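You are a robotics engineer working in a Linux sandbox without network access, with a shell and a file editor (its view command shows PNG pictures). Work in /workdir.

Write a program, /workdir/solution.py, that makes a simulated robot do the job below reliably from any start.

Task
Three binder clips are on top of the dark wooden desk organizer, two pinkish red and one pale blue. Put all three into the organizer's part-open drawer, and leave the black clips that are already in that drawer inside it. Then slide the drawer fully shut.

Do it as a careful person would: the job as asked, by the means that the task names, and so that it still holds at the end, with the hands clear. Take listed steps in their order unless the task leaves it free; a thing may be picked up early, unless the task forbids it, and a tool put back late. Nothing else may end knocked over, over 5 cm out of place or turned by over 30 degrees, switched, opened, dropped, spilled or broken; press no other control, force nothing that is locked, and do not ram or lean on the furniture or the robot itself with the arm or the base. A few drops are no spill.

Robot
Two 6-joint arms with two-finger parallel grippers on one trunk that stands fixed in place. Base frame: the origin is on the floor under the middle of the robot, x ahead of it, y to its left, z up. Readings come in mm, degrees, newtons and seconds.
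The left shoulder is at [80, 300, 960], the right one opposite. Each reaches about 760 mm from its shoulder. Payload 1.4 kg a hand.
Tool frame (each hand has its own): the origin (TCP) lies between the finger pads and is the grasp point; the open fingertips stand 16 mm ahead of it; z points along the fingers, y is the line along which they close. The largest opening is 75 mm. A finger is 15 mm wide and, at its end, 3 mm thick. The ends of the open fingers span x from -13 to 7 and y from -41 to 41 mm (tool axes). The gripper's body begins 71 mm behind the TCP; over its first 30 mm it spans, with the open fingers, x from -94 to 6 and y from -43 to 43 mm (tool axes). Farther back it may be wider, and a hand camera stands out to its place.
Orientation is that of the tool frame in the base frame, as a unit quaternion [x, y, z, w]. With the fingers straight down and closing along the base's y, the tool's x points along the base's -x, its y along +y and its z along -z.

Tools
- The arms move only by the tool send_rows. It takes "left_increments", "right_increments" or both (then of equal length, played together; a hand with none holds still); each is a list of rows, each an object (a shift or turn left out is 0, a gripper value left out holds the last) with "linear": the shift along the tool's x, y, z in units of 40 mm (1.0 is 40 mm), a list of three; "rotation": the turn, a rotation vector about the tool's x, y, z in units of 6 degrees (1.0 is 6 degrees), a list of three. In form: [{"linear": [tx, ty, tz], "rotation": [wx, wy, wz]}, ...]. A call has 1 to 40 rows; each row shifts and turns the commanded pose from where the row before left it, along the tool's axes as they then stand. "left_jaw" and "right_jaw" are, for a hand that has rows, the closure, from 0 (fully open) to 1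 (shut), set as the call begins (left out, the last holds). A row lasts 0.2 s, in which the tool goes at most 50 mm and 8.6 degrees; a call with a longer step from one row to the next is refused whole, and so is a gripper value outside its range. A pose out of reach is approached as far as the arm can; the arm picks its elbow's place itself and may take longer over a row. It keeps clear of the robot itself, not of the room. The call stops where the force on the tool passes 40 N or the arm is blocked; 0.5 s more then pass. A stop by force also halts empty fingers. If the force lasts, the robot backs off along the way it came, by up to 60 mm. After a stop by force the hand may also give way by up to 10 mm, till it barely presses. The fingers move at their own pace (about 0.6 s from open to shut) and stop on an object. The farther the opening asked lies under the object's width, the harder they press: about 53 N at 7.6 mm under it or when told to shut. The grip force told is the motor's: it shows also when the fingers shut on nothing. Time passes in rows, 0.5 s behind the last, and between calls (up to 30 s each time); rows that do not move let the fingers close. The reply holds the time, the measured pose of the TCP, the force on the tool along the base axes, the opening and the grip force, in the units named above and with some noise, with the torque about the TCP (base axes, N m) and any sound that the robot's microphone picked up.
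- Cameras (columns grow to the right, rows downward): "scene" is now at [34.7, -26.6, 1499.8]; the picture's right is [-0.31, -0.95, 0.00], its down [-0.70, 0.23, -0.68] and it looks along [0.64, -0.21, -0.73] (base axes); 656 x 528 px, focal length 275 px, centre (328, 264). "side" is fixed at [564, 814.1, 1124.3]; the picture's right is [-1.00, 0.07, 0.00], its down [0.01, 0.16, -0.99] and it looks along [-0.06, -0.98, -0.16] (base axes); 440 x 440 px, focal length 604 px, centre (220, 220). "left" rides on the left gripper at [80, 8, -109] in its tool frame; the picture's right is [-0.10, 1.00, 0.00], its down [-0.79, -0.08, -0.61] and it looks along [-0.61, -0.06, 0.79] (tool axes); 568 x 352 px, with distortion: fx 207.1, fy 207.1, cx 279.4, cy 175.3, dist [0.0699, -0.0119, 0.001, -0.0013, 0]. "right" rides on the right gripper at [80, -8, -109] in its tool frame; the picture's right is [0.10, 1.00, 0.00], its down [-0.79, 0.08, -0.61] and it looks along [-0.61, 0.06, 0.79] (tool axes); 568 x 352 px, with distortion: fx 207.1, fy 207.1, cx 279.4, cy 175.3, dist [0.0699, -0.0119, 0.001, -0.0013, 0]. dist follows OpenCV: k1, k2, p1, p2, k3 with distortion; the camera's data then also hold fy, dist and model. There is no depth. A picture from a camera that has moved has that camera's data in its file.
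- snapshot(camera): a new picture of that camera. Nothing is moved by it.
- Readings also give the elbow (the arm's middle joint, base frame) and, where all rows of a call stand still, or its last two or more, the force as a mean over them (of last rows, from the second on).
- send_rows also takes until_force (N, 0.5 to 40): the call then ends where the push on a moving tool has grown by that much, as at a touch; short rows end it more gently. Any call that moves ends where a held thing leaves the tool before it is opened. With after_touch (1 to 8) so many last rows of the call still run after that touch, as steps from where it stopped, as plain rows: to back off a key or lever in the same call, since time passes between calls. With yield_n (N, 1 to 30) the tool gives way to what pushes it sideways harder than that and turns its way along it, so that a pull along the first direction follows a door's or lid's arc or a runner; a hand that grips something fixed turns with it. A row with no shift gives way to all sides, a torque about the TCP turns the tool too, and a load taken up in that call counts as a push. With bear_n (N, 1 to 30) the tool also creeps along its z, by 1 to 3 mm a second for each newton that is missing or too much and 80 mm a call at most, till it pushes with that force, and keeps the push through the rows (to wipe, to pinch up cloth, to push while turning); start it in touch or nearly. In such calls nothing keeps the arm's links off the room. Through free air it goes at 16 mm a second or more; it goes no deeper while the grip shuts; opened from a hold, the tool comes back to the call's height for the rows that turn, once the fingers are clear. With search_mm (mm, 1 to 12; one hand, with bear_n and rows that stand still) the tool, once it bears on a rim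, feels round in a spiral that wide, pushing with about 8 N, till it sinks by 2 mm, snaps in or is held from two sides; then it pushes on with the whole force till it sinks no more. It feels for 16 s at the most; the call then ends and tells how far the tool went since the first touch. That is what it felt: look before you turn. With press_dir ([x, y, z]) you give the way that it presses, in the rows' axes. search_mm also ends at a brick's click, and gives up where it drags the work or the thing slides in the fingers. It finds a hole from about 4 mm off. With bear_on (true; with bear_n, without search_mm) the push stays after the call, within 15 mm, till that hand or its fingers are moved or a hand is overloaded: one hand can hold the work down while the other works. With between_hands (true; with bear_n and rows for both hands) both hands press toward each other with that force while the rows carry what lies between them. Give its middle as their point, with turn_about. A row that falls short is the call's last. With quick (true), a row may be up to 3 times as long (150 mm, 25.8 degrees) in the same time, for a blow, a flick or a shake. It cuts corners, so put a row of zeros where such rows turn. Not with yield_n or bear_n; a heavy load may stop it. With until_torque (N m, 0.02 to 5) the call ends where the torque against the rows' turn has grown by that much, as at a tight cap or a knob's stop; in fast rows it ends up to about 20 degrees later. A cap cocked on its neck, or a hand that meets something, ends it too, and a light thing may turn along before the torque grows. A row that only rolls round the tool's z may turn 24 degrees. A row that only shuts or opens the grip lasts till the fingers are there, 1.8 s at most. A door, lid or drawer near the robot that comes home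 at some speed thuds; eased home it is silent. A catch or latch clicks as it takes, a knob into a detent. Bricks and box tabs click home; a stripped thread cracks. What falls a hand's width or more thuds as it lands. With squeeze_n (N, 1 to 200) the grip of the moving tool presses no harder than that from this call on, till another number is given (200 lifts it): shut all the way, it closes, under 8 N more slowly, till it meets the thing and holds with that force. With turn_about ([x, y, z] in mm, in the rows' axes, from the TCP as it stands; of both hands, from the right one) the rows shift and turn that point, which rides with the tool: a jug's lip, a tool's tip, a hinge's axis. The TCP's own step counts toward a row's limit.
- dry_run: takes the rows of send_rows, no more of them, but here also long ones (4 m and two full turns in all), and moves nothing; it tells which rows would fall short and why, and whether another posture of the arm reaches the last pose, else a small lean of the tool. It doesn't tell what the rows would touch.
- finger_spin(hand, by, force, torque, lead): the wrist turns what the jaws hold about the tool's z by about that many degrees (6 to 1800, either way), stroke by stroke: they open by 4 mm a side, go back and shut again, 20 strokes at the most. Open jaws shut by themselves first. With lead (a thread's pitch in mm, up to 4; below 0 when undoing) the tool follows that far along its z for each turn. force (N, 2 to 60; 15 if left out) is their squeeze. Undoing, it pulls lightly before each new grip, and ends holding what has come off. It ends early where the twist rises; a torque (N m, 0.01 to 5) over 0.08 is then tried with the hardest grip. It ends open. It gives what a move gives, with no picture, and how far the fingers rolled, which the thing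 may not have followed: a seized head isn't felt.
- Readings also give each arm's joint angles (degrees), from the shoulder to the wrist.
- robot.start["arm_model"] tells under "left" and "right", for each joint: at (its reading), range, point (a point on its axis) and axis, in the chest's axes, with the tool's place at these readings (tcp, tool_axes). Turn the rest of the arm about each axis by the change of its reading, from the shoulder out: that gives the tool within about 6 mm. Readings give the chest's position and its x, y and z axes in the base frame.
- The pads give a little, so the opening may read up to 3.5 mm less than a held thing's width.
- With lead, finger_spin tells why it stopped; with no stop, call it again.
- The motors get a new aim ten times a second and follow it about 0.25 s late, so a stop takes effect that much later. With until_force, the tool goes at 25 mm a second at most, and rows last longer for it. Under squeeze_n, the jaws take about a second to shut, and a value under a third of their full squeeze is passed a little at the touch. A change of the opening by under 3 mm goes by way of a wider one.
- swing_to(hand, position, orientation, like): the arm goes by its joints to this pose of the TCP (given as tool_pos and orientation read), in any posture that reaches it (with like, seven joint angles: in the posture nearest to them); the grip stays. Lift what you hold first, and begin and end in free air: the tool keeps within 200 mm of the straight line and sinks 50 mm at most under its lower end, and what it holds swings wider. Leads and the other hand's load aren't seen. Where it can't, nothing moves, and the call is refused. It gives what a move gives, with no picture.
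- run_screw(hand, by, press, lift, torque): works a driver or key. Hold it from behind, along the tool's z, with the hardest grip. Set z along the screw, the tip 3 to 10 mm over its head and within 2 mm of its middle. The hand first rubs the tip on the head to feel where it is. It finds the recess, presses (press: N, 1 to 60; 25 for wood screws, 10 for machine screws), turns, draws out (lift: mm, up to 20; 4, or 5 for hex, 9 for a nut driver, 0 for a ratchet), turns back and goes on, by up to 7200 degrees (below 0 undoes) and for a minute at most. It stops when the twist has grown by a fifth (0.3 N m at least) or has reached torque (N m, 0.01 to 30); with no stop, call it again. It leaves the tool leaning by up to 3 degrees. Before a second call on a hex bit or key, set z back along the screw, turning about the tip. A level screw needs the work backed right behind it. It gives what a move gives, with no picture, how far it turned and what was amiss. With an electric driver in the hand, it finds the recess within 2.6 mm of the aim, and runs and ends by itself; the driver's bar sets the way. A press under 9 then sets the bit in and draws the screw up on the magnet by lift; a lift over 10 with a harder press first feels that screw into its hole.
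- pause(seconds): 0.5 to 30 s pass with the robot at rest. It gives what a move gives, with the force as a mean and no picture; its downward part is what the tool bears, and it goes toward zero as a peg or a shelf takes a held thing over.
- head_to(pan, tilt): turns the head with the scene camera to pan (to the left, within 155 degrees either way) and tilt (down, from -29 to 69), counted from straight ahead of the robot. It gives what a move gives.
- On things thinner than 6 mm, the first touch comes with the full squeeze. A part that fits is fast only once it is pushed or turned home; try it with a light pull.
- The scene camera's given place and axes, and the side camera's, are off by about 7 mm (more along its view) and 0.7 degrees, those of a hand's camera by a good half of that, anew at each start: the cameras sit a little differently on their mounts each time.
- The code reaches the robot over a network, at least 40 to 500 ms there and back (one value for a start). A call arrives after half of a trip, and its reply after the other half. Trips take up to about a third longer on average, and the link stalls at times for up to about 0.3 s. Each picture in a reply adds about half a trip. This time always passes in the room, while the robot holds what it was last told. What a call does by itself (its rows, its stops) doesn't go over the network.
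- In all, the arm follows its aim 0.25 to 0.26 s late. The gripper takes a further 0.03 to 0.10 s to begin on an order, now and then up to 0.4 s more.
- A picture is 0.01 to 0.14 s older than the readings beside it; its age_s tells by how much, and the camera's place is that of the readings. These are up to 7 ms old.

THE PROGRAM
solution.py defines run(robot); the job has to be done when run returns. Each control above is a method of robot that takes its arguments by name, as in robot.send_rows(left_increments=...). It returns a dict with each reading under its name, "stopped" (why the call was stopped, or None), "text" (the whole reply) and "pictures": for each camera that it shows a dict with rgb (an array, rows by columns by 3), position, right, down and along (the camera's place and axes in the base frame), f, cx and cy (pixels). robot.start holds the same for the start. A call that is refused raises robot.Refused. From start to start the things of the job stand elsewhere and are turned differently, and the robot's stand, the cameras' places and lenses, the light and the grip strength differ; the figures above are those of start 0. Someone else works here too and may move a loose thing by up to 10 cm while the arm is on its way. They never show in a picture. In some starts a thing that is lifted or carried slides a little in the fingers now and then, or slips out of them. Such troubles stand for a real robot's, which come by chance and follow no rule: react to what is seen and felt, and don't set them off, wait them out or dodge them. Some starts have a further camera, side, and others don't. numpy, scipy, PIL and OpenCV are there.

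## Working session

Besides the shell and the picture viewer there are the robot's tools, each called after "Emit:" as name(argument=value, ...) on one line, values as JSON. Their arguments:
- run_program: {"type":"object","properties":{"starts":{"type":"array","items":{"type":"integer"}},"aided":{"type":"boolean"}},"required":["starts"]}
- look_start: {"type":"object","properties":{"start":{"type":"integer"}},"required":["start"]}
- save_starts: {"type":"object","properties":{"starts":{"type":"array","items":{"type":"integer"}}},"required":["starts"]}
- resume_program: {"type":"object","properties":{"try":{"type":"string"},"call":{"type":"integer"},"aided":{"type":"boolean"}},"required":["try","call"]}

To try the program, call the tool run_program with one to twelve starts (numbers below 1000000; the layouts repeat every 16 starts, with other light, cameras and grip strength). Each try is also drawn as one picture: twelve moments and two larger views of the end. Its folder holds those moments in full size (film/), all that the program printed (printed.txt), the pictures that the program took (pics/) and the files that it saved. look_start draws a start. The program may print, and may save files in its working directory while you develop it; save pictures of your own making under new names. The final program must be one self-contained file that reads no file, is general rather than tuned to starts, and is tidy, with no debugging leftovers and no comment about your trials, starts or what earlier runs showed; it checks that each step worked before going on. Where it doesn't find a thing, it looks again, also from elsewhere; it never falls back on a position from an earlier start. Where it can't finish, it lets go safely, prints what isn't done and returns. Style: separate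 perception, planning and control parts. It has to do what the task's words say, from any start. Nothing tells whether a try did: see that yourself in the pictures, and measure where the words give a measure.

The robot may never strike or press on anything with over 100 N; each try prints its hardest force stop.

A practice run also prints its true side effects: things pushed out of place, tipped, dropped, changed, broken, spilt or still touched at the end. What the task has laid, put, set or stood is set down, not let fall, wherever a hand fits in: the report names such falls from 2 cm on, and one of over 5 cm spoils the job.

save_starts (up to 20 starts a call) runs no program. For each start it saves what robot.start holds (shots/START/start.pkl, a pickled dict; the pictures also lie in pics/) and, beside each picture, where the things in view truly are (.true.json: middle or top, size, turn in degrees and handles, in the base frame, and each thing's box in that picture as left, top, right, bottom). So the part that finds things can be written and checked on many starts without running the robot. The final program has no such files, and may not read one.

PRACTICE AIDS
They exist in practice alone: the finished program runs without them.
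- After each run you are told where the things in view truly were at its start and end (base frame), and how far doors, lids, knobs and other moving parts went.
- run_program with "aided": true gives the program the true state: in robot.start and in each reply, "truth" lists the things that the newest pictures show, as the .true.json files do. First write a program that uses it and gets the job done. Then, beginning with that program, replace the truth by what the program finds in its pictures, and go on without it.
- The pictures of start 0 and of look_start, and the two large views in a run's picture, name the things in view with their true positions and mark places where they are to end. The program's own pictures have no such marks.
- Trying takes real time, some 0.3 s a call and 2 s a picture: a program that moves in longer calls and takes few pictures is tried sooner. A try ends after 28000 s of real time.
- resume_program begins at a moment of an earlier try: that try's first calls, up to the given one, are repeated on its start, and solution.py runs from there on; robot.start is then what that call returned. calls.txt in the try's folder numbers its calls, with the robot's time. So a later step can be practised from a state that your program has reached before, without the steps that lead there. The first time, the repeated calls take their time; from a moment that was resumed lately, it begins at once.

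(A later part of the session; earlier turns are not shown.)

```bash
cd /workdir; cat src/a_geometry.py src/b_models.py src/b_zlinkage.py
```

```text
"""Put the three coloured binder clips into the desk organizer's drawer and shut it.

Lengths are in mm and angles in degrees. Unless a name says otherwise, places are given in the
organizer's frame: origin in the middle of its top, x toward its back, y to the left, z up.
"""
import itertools
from dataclasses import dataclass, replace

import cv2
import numpy as np
from scipy.ndimage import map_coordinates
from scipy.optimize import minimize
from scipy.spatial import ConvexHull
from scipy.spatial.transform import Rotation


# ======================================================================================
# Geometry
# ======================================================================================

UP = np.array([0.0, 0.0, 1.0])


class Trouble(Exception):
    """A step did not work."""


def unit(v):
    return v / np.maximum(np.linalg.norm(v, axis=-1, keepdims=True), 1e-9)


def wrap(angle, period=360.0):
    return (angle + period / 2) % period - period / 2


def turn(vector):
    """The rotation matrix of a rotation vector."""
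    return Rotation.from_rotvec(np.array(vector, float), degrees=True).as_matrix()


def turn_vector(matrix):
    return Rotation.from_matrix(matrix).as_rotvec(degrees=True)


def grid(*axes):
    return np.stack(np.meshgrid(*axes, indexing="ij"), -1).reshape(-1, len(axes)).astype(float)


def steps(low, high, step):
    return np.arange(low, high + step / 2, step, dtype=float)


class Pose:
    """A rigid placement, or a row of them: p is the origin, the columns of R are the axes."""

    def __init__(self, p=(0, 0, 0), R=np.eye(3)):
        self.p, self.R = np.array(p, float), np.array(R, float)

    @classmethod
    def row(cls, poses):
        """One row of all the poses and rows of poses."""
        return cls(np.concatenate([pose.p.reshape(-1, 3) for pose in poses]),
                   np.concatenate([pose.R.reshape(-1, 3, 3) for pose in poses]))

    def __getitem__(self, which):
        return Pose(self.p[which], self.R[which])

    def __len__(self):
        return len(self.p)

    def __call__(self, points):
        """The points carried by the pose, or by each pose of the row."""
        origin = self.p if self.p.ndim == 1 else self.p[:, None]
        return np.asarray(points, float) @ np.swapaxes(self.R, -1, -2) + origin

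    def __matmul__(self, other):
        return Pose(self.p + (self.R @ other.p[..., None])[..., 0], self.R @ other.R)

    def inverse(self):
        return Pose(R=np.swapaxes(self.R, -1, -2)) @ Pose(-self.p)

    def shifted(self, shift):
        return Pose(self.p + shift, self.R)

    def nudged(self, twist):
        """Shifted by twist[:3] and turned about its own origin by twist[3:]."""
        return Pose(self.p + twist[..., :3], turn(twist[..., 3:]) @ self.R)

    def twist_to(self, other):
        return np.concatenate([other.p - self.p, turn_vector(other.R @ np.swapaxes(self.R, -1, -2))], -1)

    def way_to(self, other):
        """The length of the move to the other pose, with 5 mm counted for a degree."""
        twist = self.twist_to(other)
        return np.maximum(np.linalg.norm(twist[..., :3], axis=-1), 5 * np.linalg.norm(twist[..., 3:], axis=-1))

    def path_to(self, other, stride):
        """A straight row of poses up to the other one, at most the stride apart."""
        count = int(self.way_to(other) / stride) + 1
        return self.nudged(np.arange(1, count + 1)[:, None] / count * self.twist_to(other))


def tool_axes(heading, tilt):
    """The tool pointing down, with its fingers tilted toward the heading."""
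    angles = np.stack(np.broadcast_arrays(heading, -np.asarray(tilt, float)), -1)
    return Rotation.from_euler("ZY", angles, degrees=True).as_matrix() * [-1, 1, -1]


class Solid:
    """A convex body of one material, whose edges may be rounded."""

    def __init__(self, corners, material, radius=0.0, part="body"):
        self.corners, self.material = np.array(corners, float), material
        self.radius, self.part = radius, part
        hull = ConvexHull(self.corners)
        self.planes = np.unique(hull.equations.round(6) + 0.0, axis=0)
        on = np.abs(self.corners @ self.planes[:, :3].T + self.planes[:, 3]) < 1e-2
        self.edges = np.array([(*np.flatnonzero(on[:, a] & on[:, b]), a, b)
                               for a, b in itertools.combinations(range(len(self.planes)), 2)
                               if (on[:, a] & on[:, b]).sum() == 2])

    @classmethod
    def box(cls, x, y, z, material, radius=0.0, part="body"):
        sides = [(min(side) + radius, max(side) - radius) for side in (x, y, z)]
        return cls(grid(*sides), material, radius, part)

    def placed(self, pose):
        other = object.__new__(Solid)
        other.__dict__.update(self.__dict__)
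        normals = self.planes[:, :3] @ pose.R.T
        other.corners = pose(self.corners)
        other.planes = np.c_[normals, self.planes[:, 3] - normals @ pose.p]
        return other

    def gap(self, points):
        """About how far the points lie outside of it; below 0 inside."""
        beyond = points @ self.planes[:, :3].T + self.planes[:, 3]
        deepest = beyond.max(-1)
        return np.where(deepest > 0, np.linalg.norm(np.maximum(beyond, 0), axis=-1), deepest) - self.radius

    def edge_points(self, spacing):
        ends = self.corners[self.edges[:, :2]]
        return np.vstack([np.linspace(a, b, int(np.linalg.norm(b - a) / spacing) + 2) for a, b in ends])

    def hit(self, eye, rays):
        """How far each ray from the eye goes till it meets the body (inf if it never does)."""
        height = eye @ self.planes[:, :3].T + self.planes[:, 3] - 0.7 * self.radius
        slope = rays @ self.planes[:, :3].T
        reach = -height / np.where(np.abs(slope) < 1e-9, 1e-9, slope)
        enter = np.where(slope < -1e-9, reach, -np.inf).max(1)
        leave = np.where(slope >= -1e-9, reach, np.inf).min(1)
        return np.where((enter < leave) & (enter > 0), enter, np.inf)

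    def outline(self, eye, spacing):
        """Points on the silhouette seen from the eye, with the outward direction at each.

        The spacing is an angle in radians."""
        facing = self.planes[:, :3] @ eye + self.planes[:, 3] > 0
        points, outward = [np.zeros((0, 3))], [np.zeros((0, 3))]
        for i, j, a, b in self.edges[facing[self.edges[:, 2]] != facing[self.edges[:, 3]]]:
            start, along = self.corners[i], self.corners[j] - self.corners[i]
            fine = start + np.linspace(0, 1, 41)[:, None] * along
            arc = np.r_[0, np.cumsum(np.linalg.norm(np.diff(unit(fine - eye), axis=0), axis=1))]
            count = int(round(arc[-1] / spacing))
            if count:
                share = np.interp((np.arange(count) + 0.5) / count * arc[-1], arc, np.linspace(0, 1, 41))
                normal = unit(np.cross(along, start - eye))
                normal *= np.sign(normal @ (start - self.corners.mean(0)))
                points.append(start + share[:, None] * along + self.radius * normal)
                outward.append(np.tile(normal, (count, 1)))
        return np.vstack(points), np.vstack(outward)


def first_hit(solids, eye, rays):
    """For each ray the index of the solid that it meets first (-1 for none) and the distance."""
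    reach = np.array([solid.hit(eye, rays) for solid in solids])
    return np.where(np.isfinite(reach.min(0)), reach.argmin(0), -1), reach.min(0)


# ======================================================================================
# Models: the shapes of the organizer, the clips and the hand
# ======================================================================================

COLOURS = {"dark": (55, 33, 28), "front": (105, 38, 18), "inner": (70, 36, 9), "desk": (170, 125, 70),
           "black": (22, 16, 10), "label": (220, 190, 140), "behind": (160, 110, 55), "grey": (75, 65, 58)}

TOP_X, TOP_Y = 95.0, 317.5
DESK_Z = -90.0
FRONT_X, FRONT_Z = -89.5, (-79.5, -13.0)
DRAWER_Y, DRAWER_HALF = -150.0, 128.5
DRAWER_X = (-69.0, 63.0)
FLOOR_Z, WALL_Z = -74.0, -29.0
DRAWER_TRAVEL = 110.0


def drawer_front(y, part):
    return [Solid.box((FRONT_X, FRONT_X + 13.5), (y - 141, y + 141), FRONT_Z, "front", 3.5, part),
            Solid.box((FRONT_X - 0.8, FRONT_X + 1), (y - 23, y + 23), (-39.5, -21.5), "black", 0, part),
            Solid.box((FRONT_X - 1.1, FRONT_X), (y - 17.2, y + 17.2), (-36, -26), "label", 0, part),
            Solid.box((-102.3, FRONT_X + 3), (y - 5.3, y + 5.3), (-59.5, -42), "black", 2.5, part)]


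def organizer_solids():
    """The organizer on its desk; the parts "drawer" and "face" (its front) are given as they lie when it is shut."""
    left, right = DRAWER_Y + DRAWER_HALF, DRAWER_Y - DRAWER_HALF
    length, low = (FRONT_X + 13, DRAWER_X[1] + 6), FLOOR_Z - 5
    return [Solid.box((-TOP_X, TOP_X), (-TOP_Y, TOP_Y), (-12.5, 0), "dark", 3.9),
            Solid.box((-91.5, 91.5), (TOP_Y - 12, TOP_Y), (-2, 6.3), "dark", 3.5),
            Solid.box((-91.5, 91.5), (-TOP_Y, 12 - TOP_Y), (-2, 6.3), "dark", 3.5),
            Solid.box((-85, 85), (-6, 305), (DESK_Z, -9), "dark"),
            Solid.box((-85, 85), (-305, -294), (DESK_Z, -9), "dark"),
            Solid.box((-85, 85), (-305, 0), (DESK_Z, -81), "dark"),
            Solid.box((75, 85), (-305, 0), (DESK_Z, -9), "inner"),
            *drawer_front(-DRAWER_Y, "body"),
            *drawer_front(DRAWER_Y, "face"),
            Solid.box(length, (left, left + 6), (low, WALL_Z), "inner", 0, "drawer"),
            Solid.box(length, (right - 6, right), (low, WALL_Z), "inner", 0, "drawer"),
            Solid.box((length[0], DRAWER_X[0]), (right, left), (low, WALL_Z), "inner", 0, "face"),
            Solid.box(length, (right, left), (low, FLOOR_Z), "inner", 0, "drawer"),
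            Solid.box((-165, 400), (-330, 900), (DESK_Z - 30, DESK_Z), "desk")]


ORGANIZER = organizer_solids()
# What stands behind the organizer and at its right end is left alone.
OUT_OF_BOUNDS = [Solid.box((130, 400), (-700, 700), (DESK_Z, 450), "behind"),
                 Solid.box((-165, 130), (-700, -TOP_Y - 8), (DESK_Z, 50), "behind")]


@dataclass(eq=False)
class Kind:
    """A kind of loose thing. Its frame has the origin under its middle when it stands upright."""
    colour: str
    count: int
    size: tuple
    corners: np.ndarray
    wires: np.ndarray
    rests: list

    def box(self):
        length, width, height = self.size
        return Solid.box((-length / 2, length / 2), (-width / 2, width / 2), (0, height), "grey", 2.0, "loose")

    def hull_points(self):
        return Solid(np.vstack([self.corners, self.wires.reshape(-1, 3)]), "grey").edge_points(8)


def clip_kind(colour, count, length):
    """A binder clip: a prism with two wire handles, which rests upright, on a side or on an end."""
    corners = [(x, y, z) for x in (-length / 2, length / 2) for y, z in ((-10.75, 0), (10.75, 0), (0, 18.8))]
    handle = np.array([(-0.25 * length, 2.5, 16), (-6, 9.5, 35.5), (6, 9.5, 35.5), (0.25 * length, 2.5, 16)])
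    wires = [handle[k:k + 2] * [1, side, 1] for side in (-1, 1) for k in range(3)]
    rests = [Pose(), Pose((0, 7, 10.75), turn((92, 0, 0))), Pose((-7, 0, length / 2), turn((0, 90, 0)))]
    return Kind(colour, count, (length, 21.5, 36), np.array(corners), np.array(wires), rests)


RED, BLUE, BLACK = clip_kind("red", 2, 41), clip_kind("blue", 1, 32), clip_kind("black", 6, 32)
CASE = Kind("grey", 1, (165, 62, 40),
            np.vstack([grid((-82.5 + a, 82.5 - a), (-31 + b, 31 - b), (c, 40 - c))
                       for a, b, c in ((0, 13, 10), (13, 0, 10), (4, 4, 10), (13, 13, 0))]),
            np.zeros((0, 2, 3)), [Pose()])
COLOURED = (RED, BLUE)
ON_TOP = (CASE, *COLOURED)
EVERYTHING = (*ON_TOP, BLACK)


@dataclass(eq=False)
class Thing:
    """A loose thing where it is believed to be, give or take the doubt. It is expected where it
    was put, and anywhere on the top."""
    kind: Kind
    pose: Pose
    doubt: float = 3.0
    expected: bool = True

    @property
    def middle(self):
        return self.pose((0, 0, 0.3 * self.kind.size[2]))

    @property
    def level(self):
        return self.pose(np.vstack([self.kind.corners, self.kind.wires.reshape(-1, 3)]))[:, 2].min()

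    def solid(self):
        return self.kind.box().placed(self.pose)


OPEN_GAP = 75.0
# Sections through a finger in the tool's frame: z, far x, near x, thickness.
FINGER = np.array([(16, -7.0, 5.2, 2.7), (-14, -29, 7.5, 5.9), (-35, -46, 8, 13.2), (-45, -64, 8, 17),
                   (-53, -90, 8, 21), (-68, -90, 8, 25)])
PAD_GIVE = 0.6


def finger_solids(gap, stretches):
    """Both fingers from their tips on, so many stretches between sections."""
    return [Solid([(x, side * (gap / 2 + PAD_GIVE + y), z) for z, far, near, thickness in FINGER[k:k + 2]
                   for x in (far, near) for y in (0, thickness)], "grey", part="hand")
            for side in (-1, 1) for k in range(stretches)]


def hand_solids(gap):
    """The hand in the tool's frame, without its camera."""
    return finger_solids(gap, len(FINGER) - 1) + [
        Solid.box((-94, 8), (-43, 43), (-86, -60), "grey", part="hand"),
        Solid.box((-94, -15), (-29, 29), (-190, -86), "grey", part="hand")]


def hand_points(gap, camera):
    """Points all over the hand and its camera, whose pose is given, in the tool's frame."""
    fine = finger_solids(gap, 2)
    coarse = hand_solids(gap) + [Solid.box((-135, 0), (-40, 40), (-200, -120), "grey"),
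                                 Solid.box((0, 85), (-20, 20), (-150, -122), "grey")]
    points = np.vstack([solid.edge_points(6) for solid in fine] + [solid.edge_points(24) for solid in coarse]
                       + [camera(Solid.box((-15, 15), (-15, 15), (-28, 2), "grey").edge_points(11))])
    return points[np.unique(np.rint(points / 3), axis=0, return_index=True)[1]]


def finger_tips(gap):
    return grid(FINGER[0, 1:3], (-gap / 2 - 2, gap / 2 + 2), FINGER[:1, 0])
class Linkage:
    """An arm's links, for tool poses in the given frame."""

    UPPER, FORE, FORE_BEND, WRIST, SHOULDER_OUT = 264.0, 252.2, 13.8, 74.0, 20.0
    TOOL = np.array([44.0, 0.0, 166.3])
    LOW = np.array([-120.0, -80, 14, -85, 8, -113])
    HIGH = np.array([120.0, 112, 168, 85, 172, 113])

    def __init__(self, start, side, frame):
        points = np.array(start["arm_model"][side]["point"])
        chest = Pose(start["chest position"], np.array(start["chest axes"]).T)
        self.root = frame.inverse() @ chest @ Pose((*points[0, :2], points[1, 2]))

    def solve(self, pose):
        """Joint angles, the stretch left in the arm, and the joints' points and axes."""
        tool = self.root.inverse() @ pose
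        wrist, x, z = tool.p - tool.R @ self.TOOL, tool.R[..., 0], tool.R[..., 2]
        out = unit(wrist * [1, 1, 0])
        across = np.cross(UP, out)
        pitch = np.arctan2((z * out).sum(-1), -z[..., 2])[..., None]
        link, ahead = np.sin(pitch) * out - np.cos(pitch) * UP, np.cos(pitch) * out + np.sin(pitch) * UP
        shoulder, knuckle = self.SHOULDER_OUT * out, wrist - self.WRIST * link
        span = np.linalg.norm(knuckle - shoulder, axis=-1)

        def corner(a, b, opposite):
            return np.arccos(np.clip((a * a + b * b - opposite ** 2) / (2 * a * b), -1, 1))

        rise = np.arctan2(knuckle[..., 2], ((knuckle - shoulder) * out).sum(-1)) + corner(self.UPPER, span, self.FORE)
        elbow = shoulder + self.UPPER * (np.cos(rise)[..., None] * out + np.sin(rise)[..., None] * UP)
        lean = 90 - np.degrees(rise)
        bend = np.degrees(corner(self.UPPER, self.FORE, span)) - self.FORE_BEND
        joints = np.stack([np.degrees(np.arctan2(out[..., 1], out[..., 0])), lean, 180 - bend,
                           bend - lean - np.degrees(pitch[..., 0]),
                           np.degrees(np.arccos(np.clip((z * across).sum(-1), -1, 1))),
                           np.degrees(np.arctan2((x * np.cross(ahead, z)).sum(-1), -(x * ahead).sum(-1)))], -1)
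        points = np.stack([0 * out, shoulder, elbow, knuckle, wrist, wrist], -2)
        axes = np.stack([0 * out + UP, across, across, across, -ahead, z], -2)
        return joints, self.UPPER + self.FORE - span, self.root(points), axes @ self.root.R.T

    def joints(self, pose):
        return self.solve(pose)[0]

    def pose(self, joints):
        """The tool's pose at the joint angles."""
        swivel, lean, elbow, nod, wag, roll = np.moveaxis(np.radians(joints), -1, 0)[..., None]
        out = np.cos(swivel) * [1, 0, 0] + np.sin(swivel) * [0, 1, 0]

        def toward(from_up):
            return np.sin(from_up) * out + np.cos(from_up) * UP

        link, ahead = toward(lean + elbow + nod), toward(lean + elbow + nod - np.pi / 2)
        wrist = (self.SHOULDER_OUT * out + self.UPPER * toward(lean) + self.WRIST * link
                 + self.FORE * toward(lean + elbow - np.radians(self.FORE_BEND)))
        z = np.cos(wag) * np.cross(UP, out) + np.sin(wag) * link
        x = np.sin(roll) * np.cross(ahead, z) - np.cos(roll) * ahead
        return self.root @ Pose(wrist, np.stack([x, np.cross(z, x), z], -1)) @ Pose(self.TOOL)

    def spare(self, pose):
        """How much room is left to the nearest limit, in mm of stretch or degrees of a joint."""
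        joints, stretch, _, _ = self.solve(pose)
        inside = np.minimum(joints - self.LOW, self.HIGH - joints)
        inside[..., 2] = self.HIGH[2] - joints[..., 2]
        return np.minimum(stretch, 2 * inside.min(-1))
```

```bash
cd /workdir; cat src/c_vision.py; cat dev/spy.py dev/multi.py dev/det.py dev/sub.py; ls runs
```

```text
# ======================================================================================
# Perception: fitting the models' outlines to pictures
# ======================================================================================

TINT_AXES = np.array([[0.33, 0.33, 0.33], [1.0, -1.0, 0.0], [0.4, 0.4, -0.8]], np.float32)


class View:
    """A picture with its lens; stated is the camera's place as the robot reads it (base frame)."""

    def __init__(self, picture):
        self.rgb = np.asarray(picture["rgb"], np.float32)
        self.size = np.array(self.rgb.shape[1::-1])
        self.focal = np.array([picture["f"], picture.get("fy", picture["f"])], float)
        self.centre = np.array([picture["cx"], picture["cy"]], float) - 0.5
        self.dist = np.array(picture.get("dist", np.zeros(5)), float)
        u, _, v = np.linalg.svd(np.array([picture[axis] for axis in ("right", "down", "along")]).T)
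        self.stated = Pose(picture["position"], u @ v)
        self.tint = self.blurred(0.7)
        self.free = np.ones(self.rgb.shape[:2], np.uint8)
        self.pose = None

    def blurred(self, sigma):
        return cv2.GaussianBlur(self.rgb, (0, 0), sigma) @ TINT_AXES.T

    def likeness(self, colour, shaded=False):
        return likeness(cv2.GaussianBlur(self.rgb, (0, 0), 0.7), colour, shaded) * self.free

    def project(self, points):
        """Pixels of points given in the camera's frame."""
        flat = np.clip(points[..., :2] / np.maximum(points[..., 2:], 1.0), -1.8, 1.8)
        x, y = flat[..., 0], flat[..., 1]
        r2 = x * x + y * y
        k1, k2, p1, p2 = self.dist[:4]
        grow = 1 + k1 * r2 + k2 * r2 * r2
        return np.stack([x * grow + 2 * p1 * x * y + p2 * (r2 + 2 * x * x),
                         y * grow + 2 * p2 * x * y + p1 * (r2 + 2 * y * y)], -1) * self.focal + self.centre

    def rays(self, pixels):
        """Directions through the pixels, in the organizer's frame."""
        flat = cv2.undistortPoints(((pixels - self.centre) / self.focal).reshape(-1, 1, 2).astype(float),
                                   np.eye(3), self.dist).reshape(-1, 2)
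        return unit(np.c_[flat, np.ones(len(flat))]) @ self.pose.R.T

    def pixels(self, points):
        """Pixels of points given in the organizer's frame."""
        return self.project(self.pose.inverse()(points))

    def shows(self, pixels, border=2):
        """Which pixels lie in the picture and aren't covered."""
        inside = ((pixels >= border) & (pixels <= self.size - 1 - border)).all(-1)
        return inside & (self.nearest(self.free, pixels) > 0)

    def nearest(self, image, pixels):
        at = np.clip(np.rint(pixels).astype(int), 0, self.size - 1)
        return image[at[..., 1], at[..., 0]]

    def sample(self, image, pixels):
        where = [pixels[..., 1], pixels[..., 0]]
        return np.stack([map_coordinates(image[..., c], where, order=1, mode="nearest") for c in range(3)], -1)

    def silhouette(self, solids):
        """The mask of solids given in the camera's frame."""
        mask = np.zeros(self.rgb.shape[:2], np.uint8)
        for solid in solids:
            ends = solid.corners[solid.edges[:, :2]]
            points = np.linspace(ends[:, 0], ends[:, 1], 7).reshape(-1, 3)
            points = points[points[:, 2] > 5]
            if len(points) > 2:
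                cv2.fillConvexPoly(mask, cv2.convexHull(np.rint(self.project(points) * 8).astype(np.int32)), 1, shift=3)
        return mask

    def cover(self, solids, margin):
        """Takes what the solids (camera's frame) hide out of use."""
        grown = cv2.dilate(self.silhouette(solids), np.ones((2 * margin + 1,) * 2, np.uint8))
        self.free &= 1 - grown


@dataclass
class Marks:
    """Points on a model's visible outline, with the change of tint that is to be seen there (0 for any)."""
    parts: np.ndarray
    points: np.ndarray
    pixels: np.ndarray
    normals: np.ndarray
    contrast: np.ndarray

    def __getitem__(self, keep):
        return Marks(*(values[keep] for values in vars(self).values()))

    def __len__(self):
        return len(self.parts)

    def carried(self, poses):
        """The points in the camera's frame when the parts stand at the poses."""
        points = np.zeros_like(self.points)
        for part, pose in poses.items():
            points[self.parts == part] = pose(self.points[self.parts == part])
        return points


def outline_marks(view, solids, poses, spacing=4.5, only=None):
    """The marks of the solids whose parts stand at the poses (camera's frame)."""
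    eye = np.zeros(3)
    placed = [solid.placed(poses[solid.part]) for solid in solids]
    pieces = [(k, *solid.outline(eye, spacing / view.focal[0])) for k, solid in enumerate(placed)
              if solid.material != "desk" and (only is None or solid.part in only)]
    owner = np.concatenate([np.full(len(points), k) for k, points, _ in pieces])
    points, outward = (np.vstack([piece[k] for piece in pieces]) for k in (1, 2))
    distance = np.linalg.norm(points, axis=1)
    aside = outward * (distance[:, None] * 1.6 / view.focal[0] + 0.5)
    inner, _ = first_hit(placed, eye, unit(points - aside))
    outer, _ = first_hit(placed, eye, unit(points + aside))
    _, beyond = first_hit(placed, eye, unit(points + 0.4 * aside))
    colours = np.array([COLOURS[solid.material] for solid in placed] + [COLOURS["behind"]], float)
    contrast = (colours[outer] - colours[owner]) @ TINT_AXES.T
    pixels = view.project(points)
    along = unit(view.project(points + 0.1 * unit(np.cross(outward, points))) - pixels)
    normals = along[:, ::-1] * [1, -1]
    normals *= np.sign(((view.project(points + 0.1 * outward) - pixels) * normals).sum(1))[:, None]
    parts = np.array([solid.part for solid in solids])[owner]
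    for part, pose in poses.items():
        points[parts == part] = pose.inverse()(points[parts == part])
    against_clutter = (outer < 0) & (parts == "body") & (points[:, 1] < -30)
    keep = (inner == owner) & (beyond > 0.97 * distance - 3) & contrast.any(1) & ~against_clutter
    contrast[parts == "loose"] = 0
    return Marks(parts, points, pixels, normals, unit(contrast))[keep & (distance > 25)]


def edge_strengths(view, marks, offsets):
    """The change of tint across each mark at each offset (a quarter pixel apart) along its normal."""
    wide = np.r_[offsets[0] - np.arange(4, 0, -1) / 4, offsets, offsets[-1] + np.arange(1, 5) / 4]
    sideways = np.array([-1.5, 0, 1.5])[:, None] * (marks.normals[:, ::-1] * [1, -1])[:, None, None]
    spots = marks.pixels[:, None, None] + wide[:, None, None] * marks.normals[:, None, None] + sideways
    profile = view.sample(view.tint, spots).mean(2)
    return profile[:, 8:] - profile[:, :-8]


def edge_offsets(view, marks, reach):
    """How far along its normal the picture has each mark's edge, and whether it has one."""
    offsets = steps(-reach, reach, 0.25)
    change = edge_strengths(view, marks, offsets)
    strength, size = np.einsum("nsc,nc->ns", change, marks.contrast), np.linalg.norm(change, axis=2)
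    strength = np.where(marks.contrast.any(1)[:, None], strength * (strength > 0.45 * size), size)
    peaks = np.zeros_like(strength)
    middle = strength[:, 1:-1]
    peaks[:, 1:-1] = middle * (middle >= strength[:, :-2]) * (middle > strength[:, 2:])
    best = (np.sqrt(peaks) * (1 - 0.5 * (offsets / reach) ** 2)).argmax(1)
    return offsets[best], peaks[np.arange(len(best)), best] > 5


@dataclass
class Fit:
    x: np.ndarray
    cov: np.ndarray
    marks: Marks
    matched: np.ndarray

    def count(self, part):
        return (self.marks.parts == part).sum()

    def support(self, part=None):
        """The share of the marks (of one part) that lie on an edge."""
        hits = self.matched if part is None else self.matched[self.marks.parts == part]
        return hits.sum() / max(len(hits), 12)


def fit_outline(view, solids, place, mean, cov, x=None, reaches=(6, 4, 2.5, 2), **marking):
    """Refines the numbers x for which place(x) gives the parts' poses in the camera's frame."""
    x = np.array(mean if x is None else x, float)
    prior = np.linalg.inv(cov)
    for reach in reaches:
        marks = outline_marks(view, solids, place(x), **marking)
        marks = marks[view.shows(marks.pixels, 4)]
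        if not len(marks):
            return Fit(x, cov, marks, np.zeros(0, bool))
        offsets, found = edge_offsets(view, marks, reach)
        slopes = np.array([((view.project(marks.carried(place(x + nudge))) - marks.pixels) * marks.normals).sum(1)
                           for nudge in 0.01 * np.eye(len(x))]).T / 0.01
        change = np.zeros(len(x))
        for scale in reach * np.array([1, 0.6, 0.4, 0.3, 0.3, 0.3]):
            weights = found / (1 + ((offsets - slopes @ change) / scale) ** 2) ** 2 / 1.2 ** 2
            information = slopes.T @ (slopes * weights[:, None]) + prior
            change = np.linalg.solve(information, slopes.T @ (weights * offsets) + prior @ (mean - x))
        x = x + change
    return Fit(x, np.linalg.inv(information), marks, found & (np.abs(offsets - slopes @ change) < 1.0))


def best_placements(view, marks, rotations, shifts, blur, count):
    """Indices of the placements of the marks (camera's frame) under which they best meet edges."""
    tint, scores, middles = view.blurred(blur), [], []
    for k in range(0, len(shifts), 2000):
        pixels = view.project(marks.points @ rotations[k:k + 2000].transpose(0, 2, 1) + shifts[k:k + 2000, None])
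        across = 1.5 * blur * marks.normals
        change = view.nearest(tint, pixels + across) - view.nearest(tint, pixels - across)
        strength = np.tanh((change * marks.contrast).sum(-1) / 25)
        scores.append((strength * view.shows(pixels)).sum(1))
        middles.append(pixels[:, ::max(1, len(marks) // 8)])
    scores, middles, best = np.concatenate(scores), np.concatenate(middles), []
    for _ in range(count):
        best.append(scores.argmax())
        scores[np.abs(middles - middles[best[-1]]).max((1, 2)) < 3 * blur] = -np.inf
    return best


def slid(opening):
    return Pose((-opening, 0, 0))


def organizer_parts(body, opening):
    return {"body": body, "drawer": body @ slid(opening), "face": body @ slid(opening)}


def find_opening(view, body):
    """How far the drawer stands open, roughly, when the organizer is at body in the camera's frame."""
    def score(opening):
        marks = outline_marks(view, ORGANIZER, organizer_parts(body, opening), only=["face"])
        marks = marks[view.shows(marks.pixels)]
        return edge_offsets(view, marks, 2)[1].mean() if len(marks) > 15 else 0.0
    return max(steps(0, DRAWER_TRAVEL, 5), key=score)


def find_organizer(view):
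    """Searches a picture of the head camera; gives the organizer's pose (base frame), the drawer's
    opening and the fit's support."""
    camera = view.stated.inverse()

    def pose(x):
        return Pose(x[:3], turn(UP * x[3]))

    def place(x):
        return organizer_parts(camera @ pose(x).nudged(np.r_[0, 0, 0, x[5:], 0]), x[4])

    marks = outline_marks(view, ORGANIZER, place(np.array([700, 0, 850, 0, 50, 0, 0.0])), 3, only=["body"])
    guesses = grid(steps(480, 940, 9), steps(-400, 400, 14), (790, 840, 890), steps(-20, 20, 4))
    rotations = camera.R @ Rotation.from_euler("z", guesses[:, 3], degrees=True).as_matrix()
    spread = np.diag(np.array([40, 40, 40, 5, 15, 0.7, 0.7]) ** 2.0)
    fits = []
    for k in best_placements(view, marks[::3], rotations, camera(guesses[:, :3]), 1.8, 5):
        x = np.r_[guesses[k], 50, 0, 0]
        x = fit_outline(view, ORGANIZER, place, x, spread, reaches=(5, 4, 3, 2), spacing=2.5, only=["body"]).x
        x[4] = find_opening(view, place(x)["body"])
        fits.append(fit_outline(view, ORGANIZER, place, x, spread, reaches=(3, 2, 2), spacing=2.5))
    best = max(fits, key=Fit.support)
    view.pose = place(best.x)["body"].inverse()
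    return pose(best.x), best.x[4], best.support()




import pickle,time,traceback
LOG=[];TR=open('trace.txt','w')
np.set_printoptions(precision=1,suppress=True,linewidth=200)
def say(*a): print(*a,file=TR,flush=True)
def hd(P): z=P.R[:,2];return '%s h%.0f t%.0f'%(P.p,np.degrees(np.arctan2(z[1],z[0])),np.degrees(np.arccos(-z[2])))
def th(t): return '%s%s%s y%.0f d%.1f'%(t.kind.colour[:3],t.pose.p.round().astype(int),'' if t.pose.R[2,2]>.9 else 'LYING',heading_of(t.pose.R[:,0]),t.doubt)
class Spy:
    def __init__(s,robot): s._r=robot;s.start=robot.start;s.Refused=robot.Refused;LOG.append(('start',{},robot.start));s.n=0
    def __getattr__(s,name):
        f=getattr(s._r,name)
        def call(**kw):
            s.n+=1
            try: r=f(**kw)
            except s.Refused as e: LOG.append((name,kw,('refused',str(e))));say('REFUSED',e);raise
            LOG.append((name,kw,r))
            if r.get('stopped'): say('STOPPED',r['stopped'])
            t=r.get('text','')
            for w in ('thud','click','sound'):
                if w in t: say('SOUND',t[max(0,t.index(w)-40):t.index(w)+80].replace('\n',' '));break
            return r
        return call
def _wrap(cls,name,after):
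    f=getattr(cls,name)
    def g(s,*a,**k):
        t=time.process_time()
        try: r=f(s,*a,**k)
        except Trouble as e: say('  TROUBLE in',name,e);raise
        after(s,r,a,k,time.process_time()-t);return r
    setattr(cls,name,g)
_look=Hand.look;_fit=Locator.fit;LAST={}
def _f(s,*a,**k): LAST['fit']=_fit(s,*a,**k);return LAST['fit']
Locator.fit=_f
def _things(sc): return [(t.kind.colour,t.pose.p,t.pose.R,t.doubt) for t in sc.things]
def look(s):
    p0=s.pose;n=len(LOG);l0=s.load
    try: v=_look(s)
    except Trouble as e: say('  LOOK FAILED',s.side,'log',n);LOG.append(('badview',dict(side=s.side),LOG[n][2]));raise
    c=v.pose;P=s.pose;f=LAST['fit']
    v.log=dict(side=s.side,gap=s.arm.gap,inc=(s.in_camera.p,s.in_camera.R),pose=(c.p,c.R),op=s.scene.opening,support=f.support(),tool=(P.p,P.R),
        load=None if s.load is None else (s.load.kind.colour,s.load.pose.p,s.load.pose.R),marks=(f.marks.pixels,f.matched),org=(s.scene.organizer.p,s.scene.organizer.R),things=_things(s.scene))
    LOG.append(('view',v.log,LOG[n][2]))
    say('V%d'%(sum(e[0]=='view' for e in LOG)-1),s.side,hd(P),'sup %.2f/%d op %.1f'%(f.support(),len(f.marks),s.scene.opening),'corr',P.p-p0.p,'' if not l0 else 'load NOFIT' if l0 is s.load else 'load %s'%(s.load.middle-l0.middle))
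    return v
Hand.look=look
def _upd(s,r,a,k,t):
    if hasattr(a[0],'log'): a[0].log['things']=_things(s)
    say('     |',', '.join(th(t) for t in r))
_wrap(Scene,'update',_upd)
_wrap(Job,'close_in',lambda s,r,a,k,t:say('  close_in shift',r.p-a[2].p))
_wrap(Hand,'arrive',lambda s,r,a,k,t:r or say('  NOT ARRIVED'))
_wrap(Job,'free_hand',lambda s,r,a,k,t:say('  freed'))
_wrap(Job,'stow_clips',lambda s,r,a,k,t:say('STOWED',', '.join(th(t) for t in s.scene.things)))
_wrap(Job,'shut_drawer',lambda s,r,a,k,t:say('SHUT'))
_wrap(Hand,'follow',lambda s,r,a,k,t:say('   go',len(a[0]),hd(s.pose),'err',s.pose.p-a[0].p[-1],'gap %.1f'%s.arm.gap))
_wrap(Hand,'grip',lambda s,r,a,k,t:say('  GRIP gap %.1f'%s.arm.gap,hd(s.pose)))
_wrap(Hand,'open',lambda s,r,a,k,t:say('  open %.0f -> %.1f'%(a[0],s.arm.gap),hd(s.pose)))
_wrap(Job,'find_scene',lambda s,r,a,k,t:say('scene',s.scene.organizer.p,'op %.0f'%s.scene.opening,', '.join(th(t) for t in s.scene.things),'hat',[(h.corners.min(0).round(),h.corners.max(0).round()) for h in s.scene.hat]))
_wrap(Job,'setting_near',lambda s,r,a,k,t:say('  setting',hd(r),'clear %.1f'%clearance(Pose.row([r]),a[0].planner.checks(a[0].arm.gap+12,s.scene.obstacles(),a[0].load,a[1][0,2]))[0],'fall %.1f'%(Thing(a[0].load.kind,r@a[0].load.pose).level-a[1][0,2])))
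_ct=choose_transfer
def choose_transfer(scene,*a):
    say('SCENE',', '.join(th(t) for t in scene.things));t=time.process_time();w=_ct(scene,*a)
    say('PLAN',w.side,th(w.clip),w.grasp.hold,hd(w.grasp.tool),'%.1f'%w.grasp.cost,'->',hd(w.setting),'%.1f'%w.cost,'%.0fs'%(time.process_time()-t));return w
_run=run
def run(robot):
    try: _run(Spy(robot))
    except Exception: say(traceback.format_exc());print(traceback.format_exc()[-300:])
    finally: pickle.dump(LOG,open('spy.pkl','wb'))
import sys; sys.path.insert(0,'/workdir/dev')
from lib import *
# multi.py run:k run:k ... [things] [marks] [like=colour]
a=[x.split(':') for x in sys.argv[1:] if ':' in x];ims=[];like=[x[5:] for x in sys.argv if x.startswith('like=')]
for r,k in a:
    run=[f for f in allruns(['']) if f.endswith('start'+r)][-1];v=views(run)[int(k)]
    ims.append(drawv(v,1.0,marks='marks' in sys.argv,things='things' in sys.argv)[::-1,::-1])
    if like: ims.append(np.dstack([v.likeness(like[0])*255]*3).astype(np.uint8)[::-1,::-1])
mont(ims,3 if len(ims) in (3,5,6,9) else 2,'/workdir/v/a.png',labels=[':'.join(x) for x in a for _ in range(1+len(like))])
import sys; sys.path.insert(0,'/workdir/dev')
from lib import *
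from multiprocessing import Pool
# detection of coloured clips in the logged views against the truth: false (F) and missed (M)
B0=[(-10,-180.6),(-10,-60.5),(10,-120),(11,-240)]
def hat_of(run,sc):
    hv=[View(r['pictures']['scene']) for nm,kw,r in spy(run) if nm=='snapshot' and kw['camera']=='scene'][0];hv.pose=sc.organizer.inverse()@hv.stated;return find_hat(hv,sc.top())
def one(run):
    O=run_org(run);out=[];n=0;V=views(run);hat=hat_of(run,vscene(V[0]))
    for k,v in enumerate(V):
        sc=vscene(v);sc.untouched=False;sc.hat=hat;sc.things=sc.of(CASE)+[Thing(BLACK,Pose((x-sc.opening,y,-74))) for x,y in B0]
        if sc.opening<50: continue
        if v.info['load']: c,p,R=v.info['load'];v.cover([Thing(KIND[c],Pose(p,R)).solid().placed(v.inc)],3)
        T=[t for t in tclips(v,O) if min(np.hypot(t[0][0]+sc.opening-x,t[0][1]-y) for x,y in B0)>8 or t[0][2]>-30]
        for kind in (RED,BLUE):
            F=sc.sightings(v,kind);mine=[t[0] for t in T if (t[1]>36)==(kind is RED)]
            for f in F:
                c=f.pose((0,0,18));n+=1
                if min([np.linalg.norm(c-p) for p in mine],default=99)>20: out.append('%d%s F%s%s d%.0f'%(k,v.info['side'][0],kind.colour[0],c.round().astype(int),f.doubt))
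            for p in mine:
                if 5<p[2]<22 and np.linalg.norm(p-v.pose.p)<230 and v.pose.p[2]>70 and unhidden(v,p+grid((-14,14),(-14,14),(-17,0)),sc.furniture()+[c.solid() for c in sc.of(CASE)],3).all() and min([np.linalg.norm(f.pose((0,0,18))-p) for f in F],default=99)>20: out.append('%d%s M%s%s'%(k,v.info['side'][0],kind.colour[0],p.round().astype(int)))
    return '%s n%d '%(run[4:],n)+'; '.join(out)
if __name__=='__main__':
    for o in Pool(2).map(one,allruns(sys.argv[1:])): print(o)
def sub(f,*pairs):
    s=open(f).read()
    for a,b in pairs:
        assert s.count(a)==1,(f,a,s.count(a))
        s=s.replace(a,b)
    open(f,'w').write(s)
def between(f,a,b,new):
    s=open(f).read();assert s.count(a)==1,(a,s.count(a));i=s.index(a);j=s.index(b,i) if b else len(s)
    open(f,'w').write(s[:i]+new+s[j:])
002_start0
003_start0
004_start0
005_start0
006_start0
007_start0
008_start0
008_start1
008_start2
009_start100
009_start101
009_start102
009_start103
009_start106
009_start107
009_start110
009_start113
010_start0
011_start20
011_start21
011_start23
011_start26
012_start33
012_start36
012_start37
012_start39
012_start40
012_start46
013_start48
013_start50
013_start51
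013_start54
013_start57
013_start58
013_start59
013_start60
013_start61
013_start63
013_start68
013_start69
```

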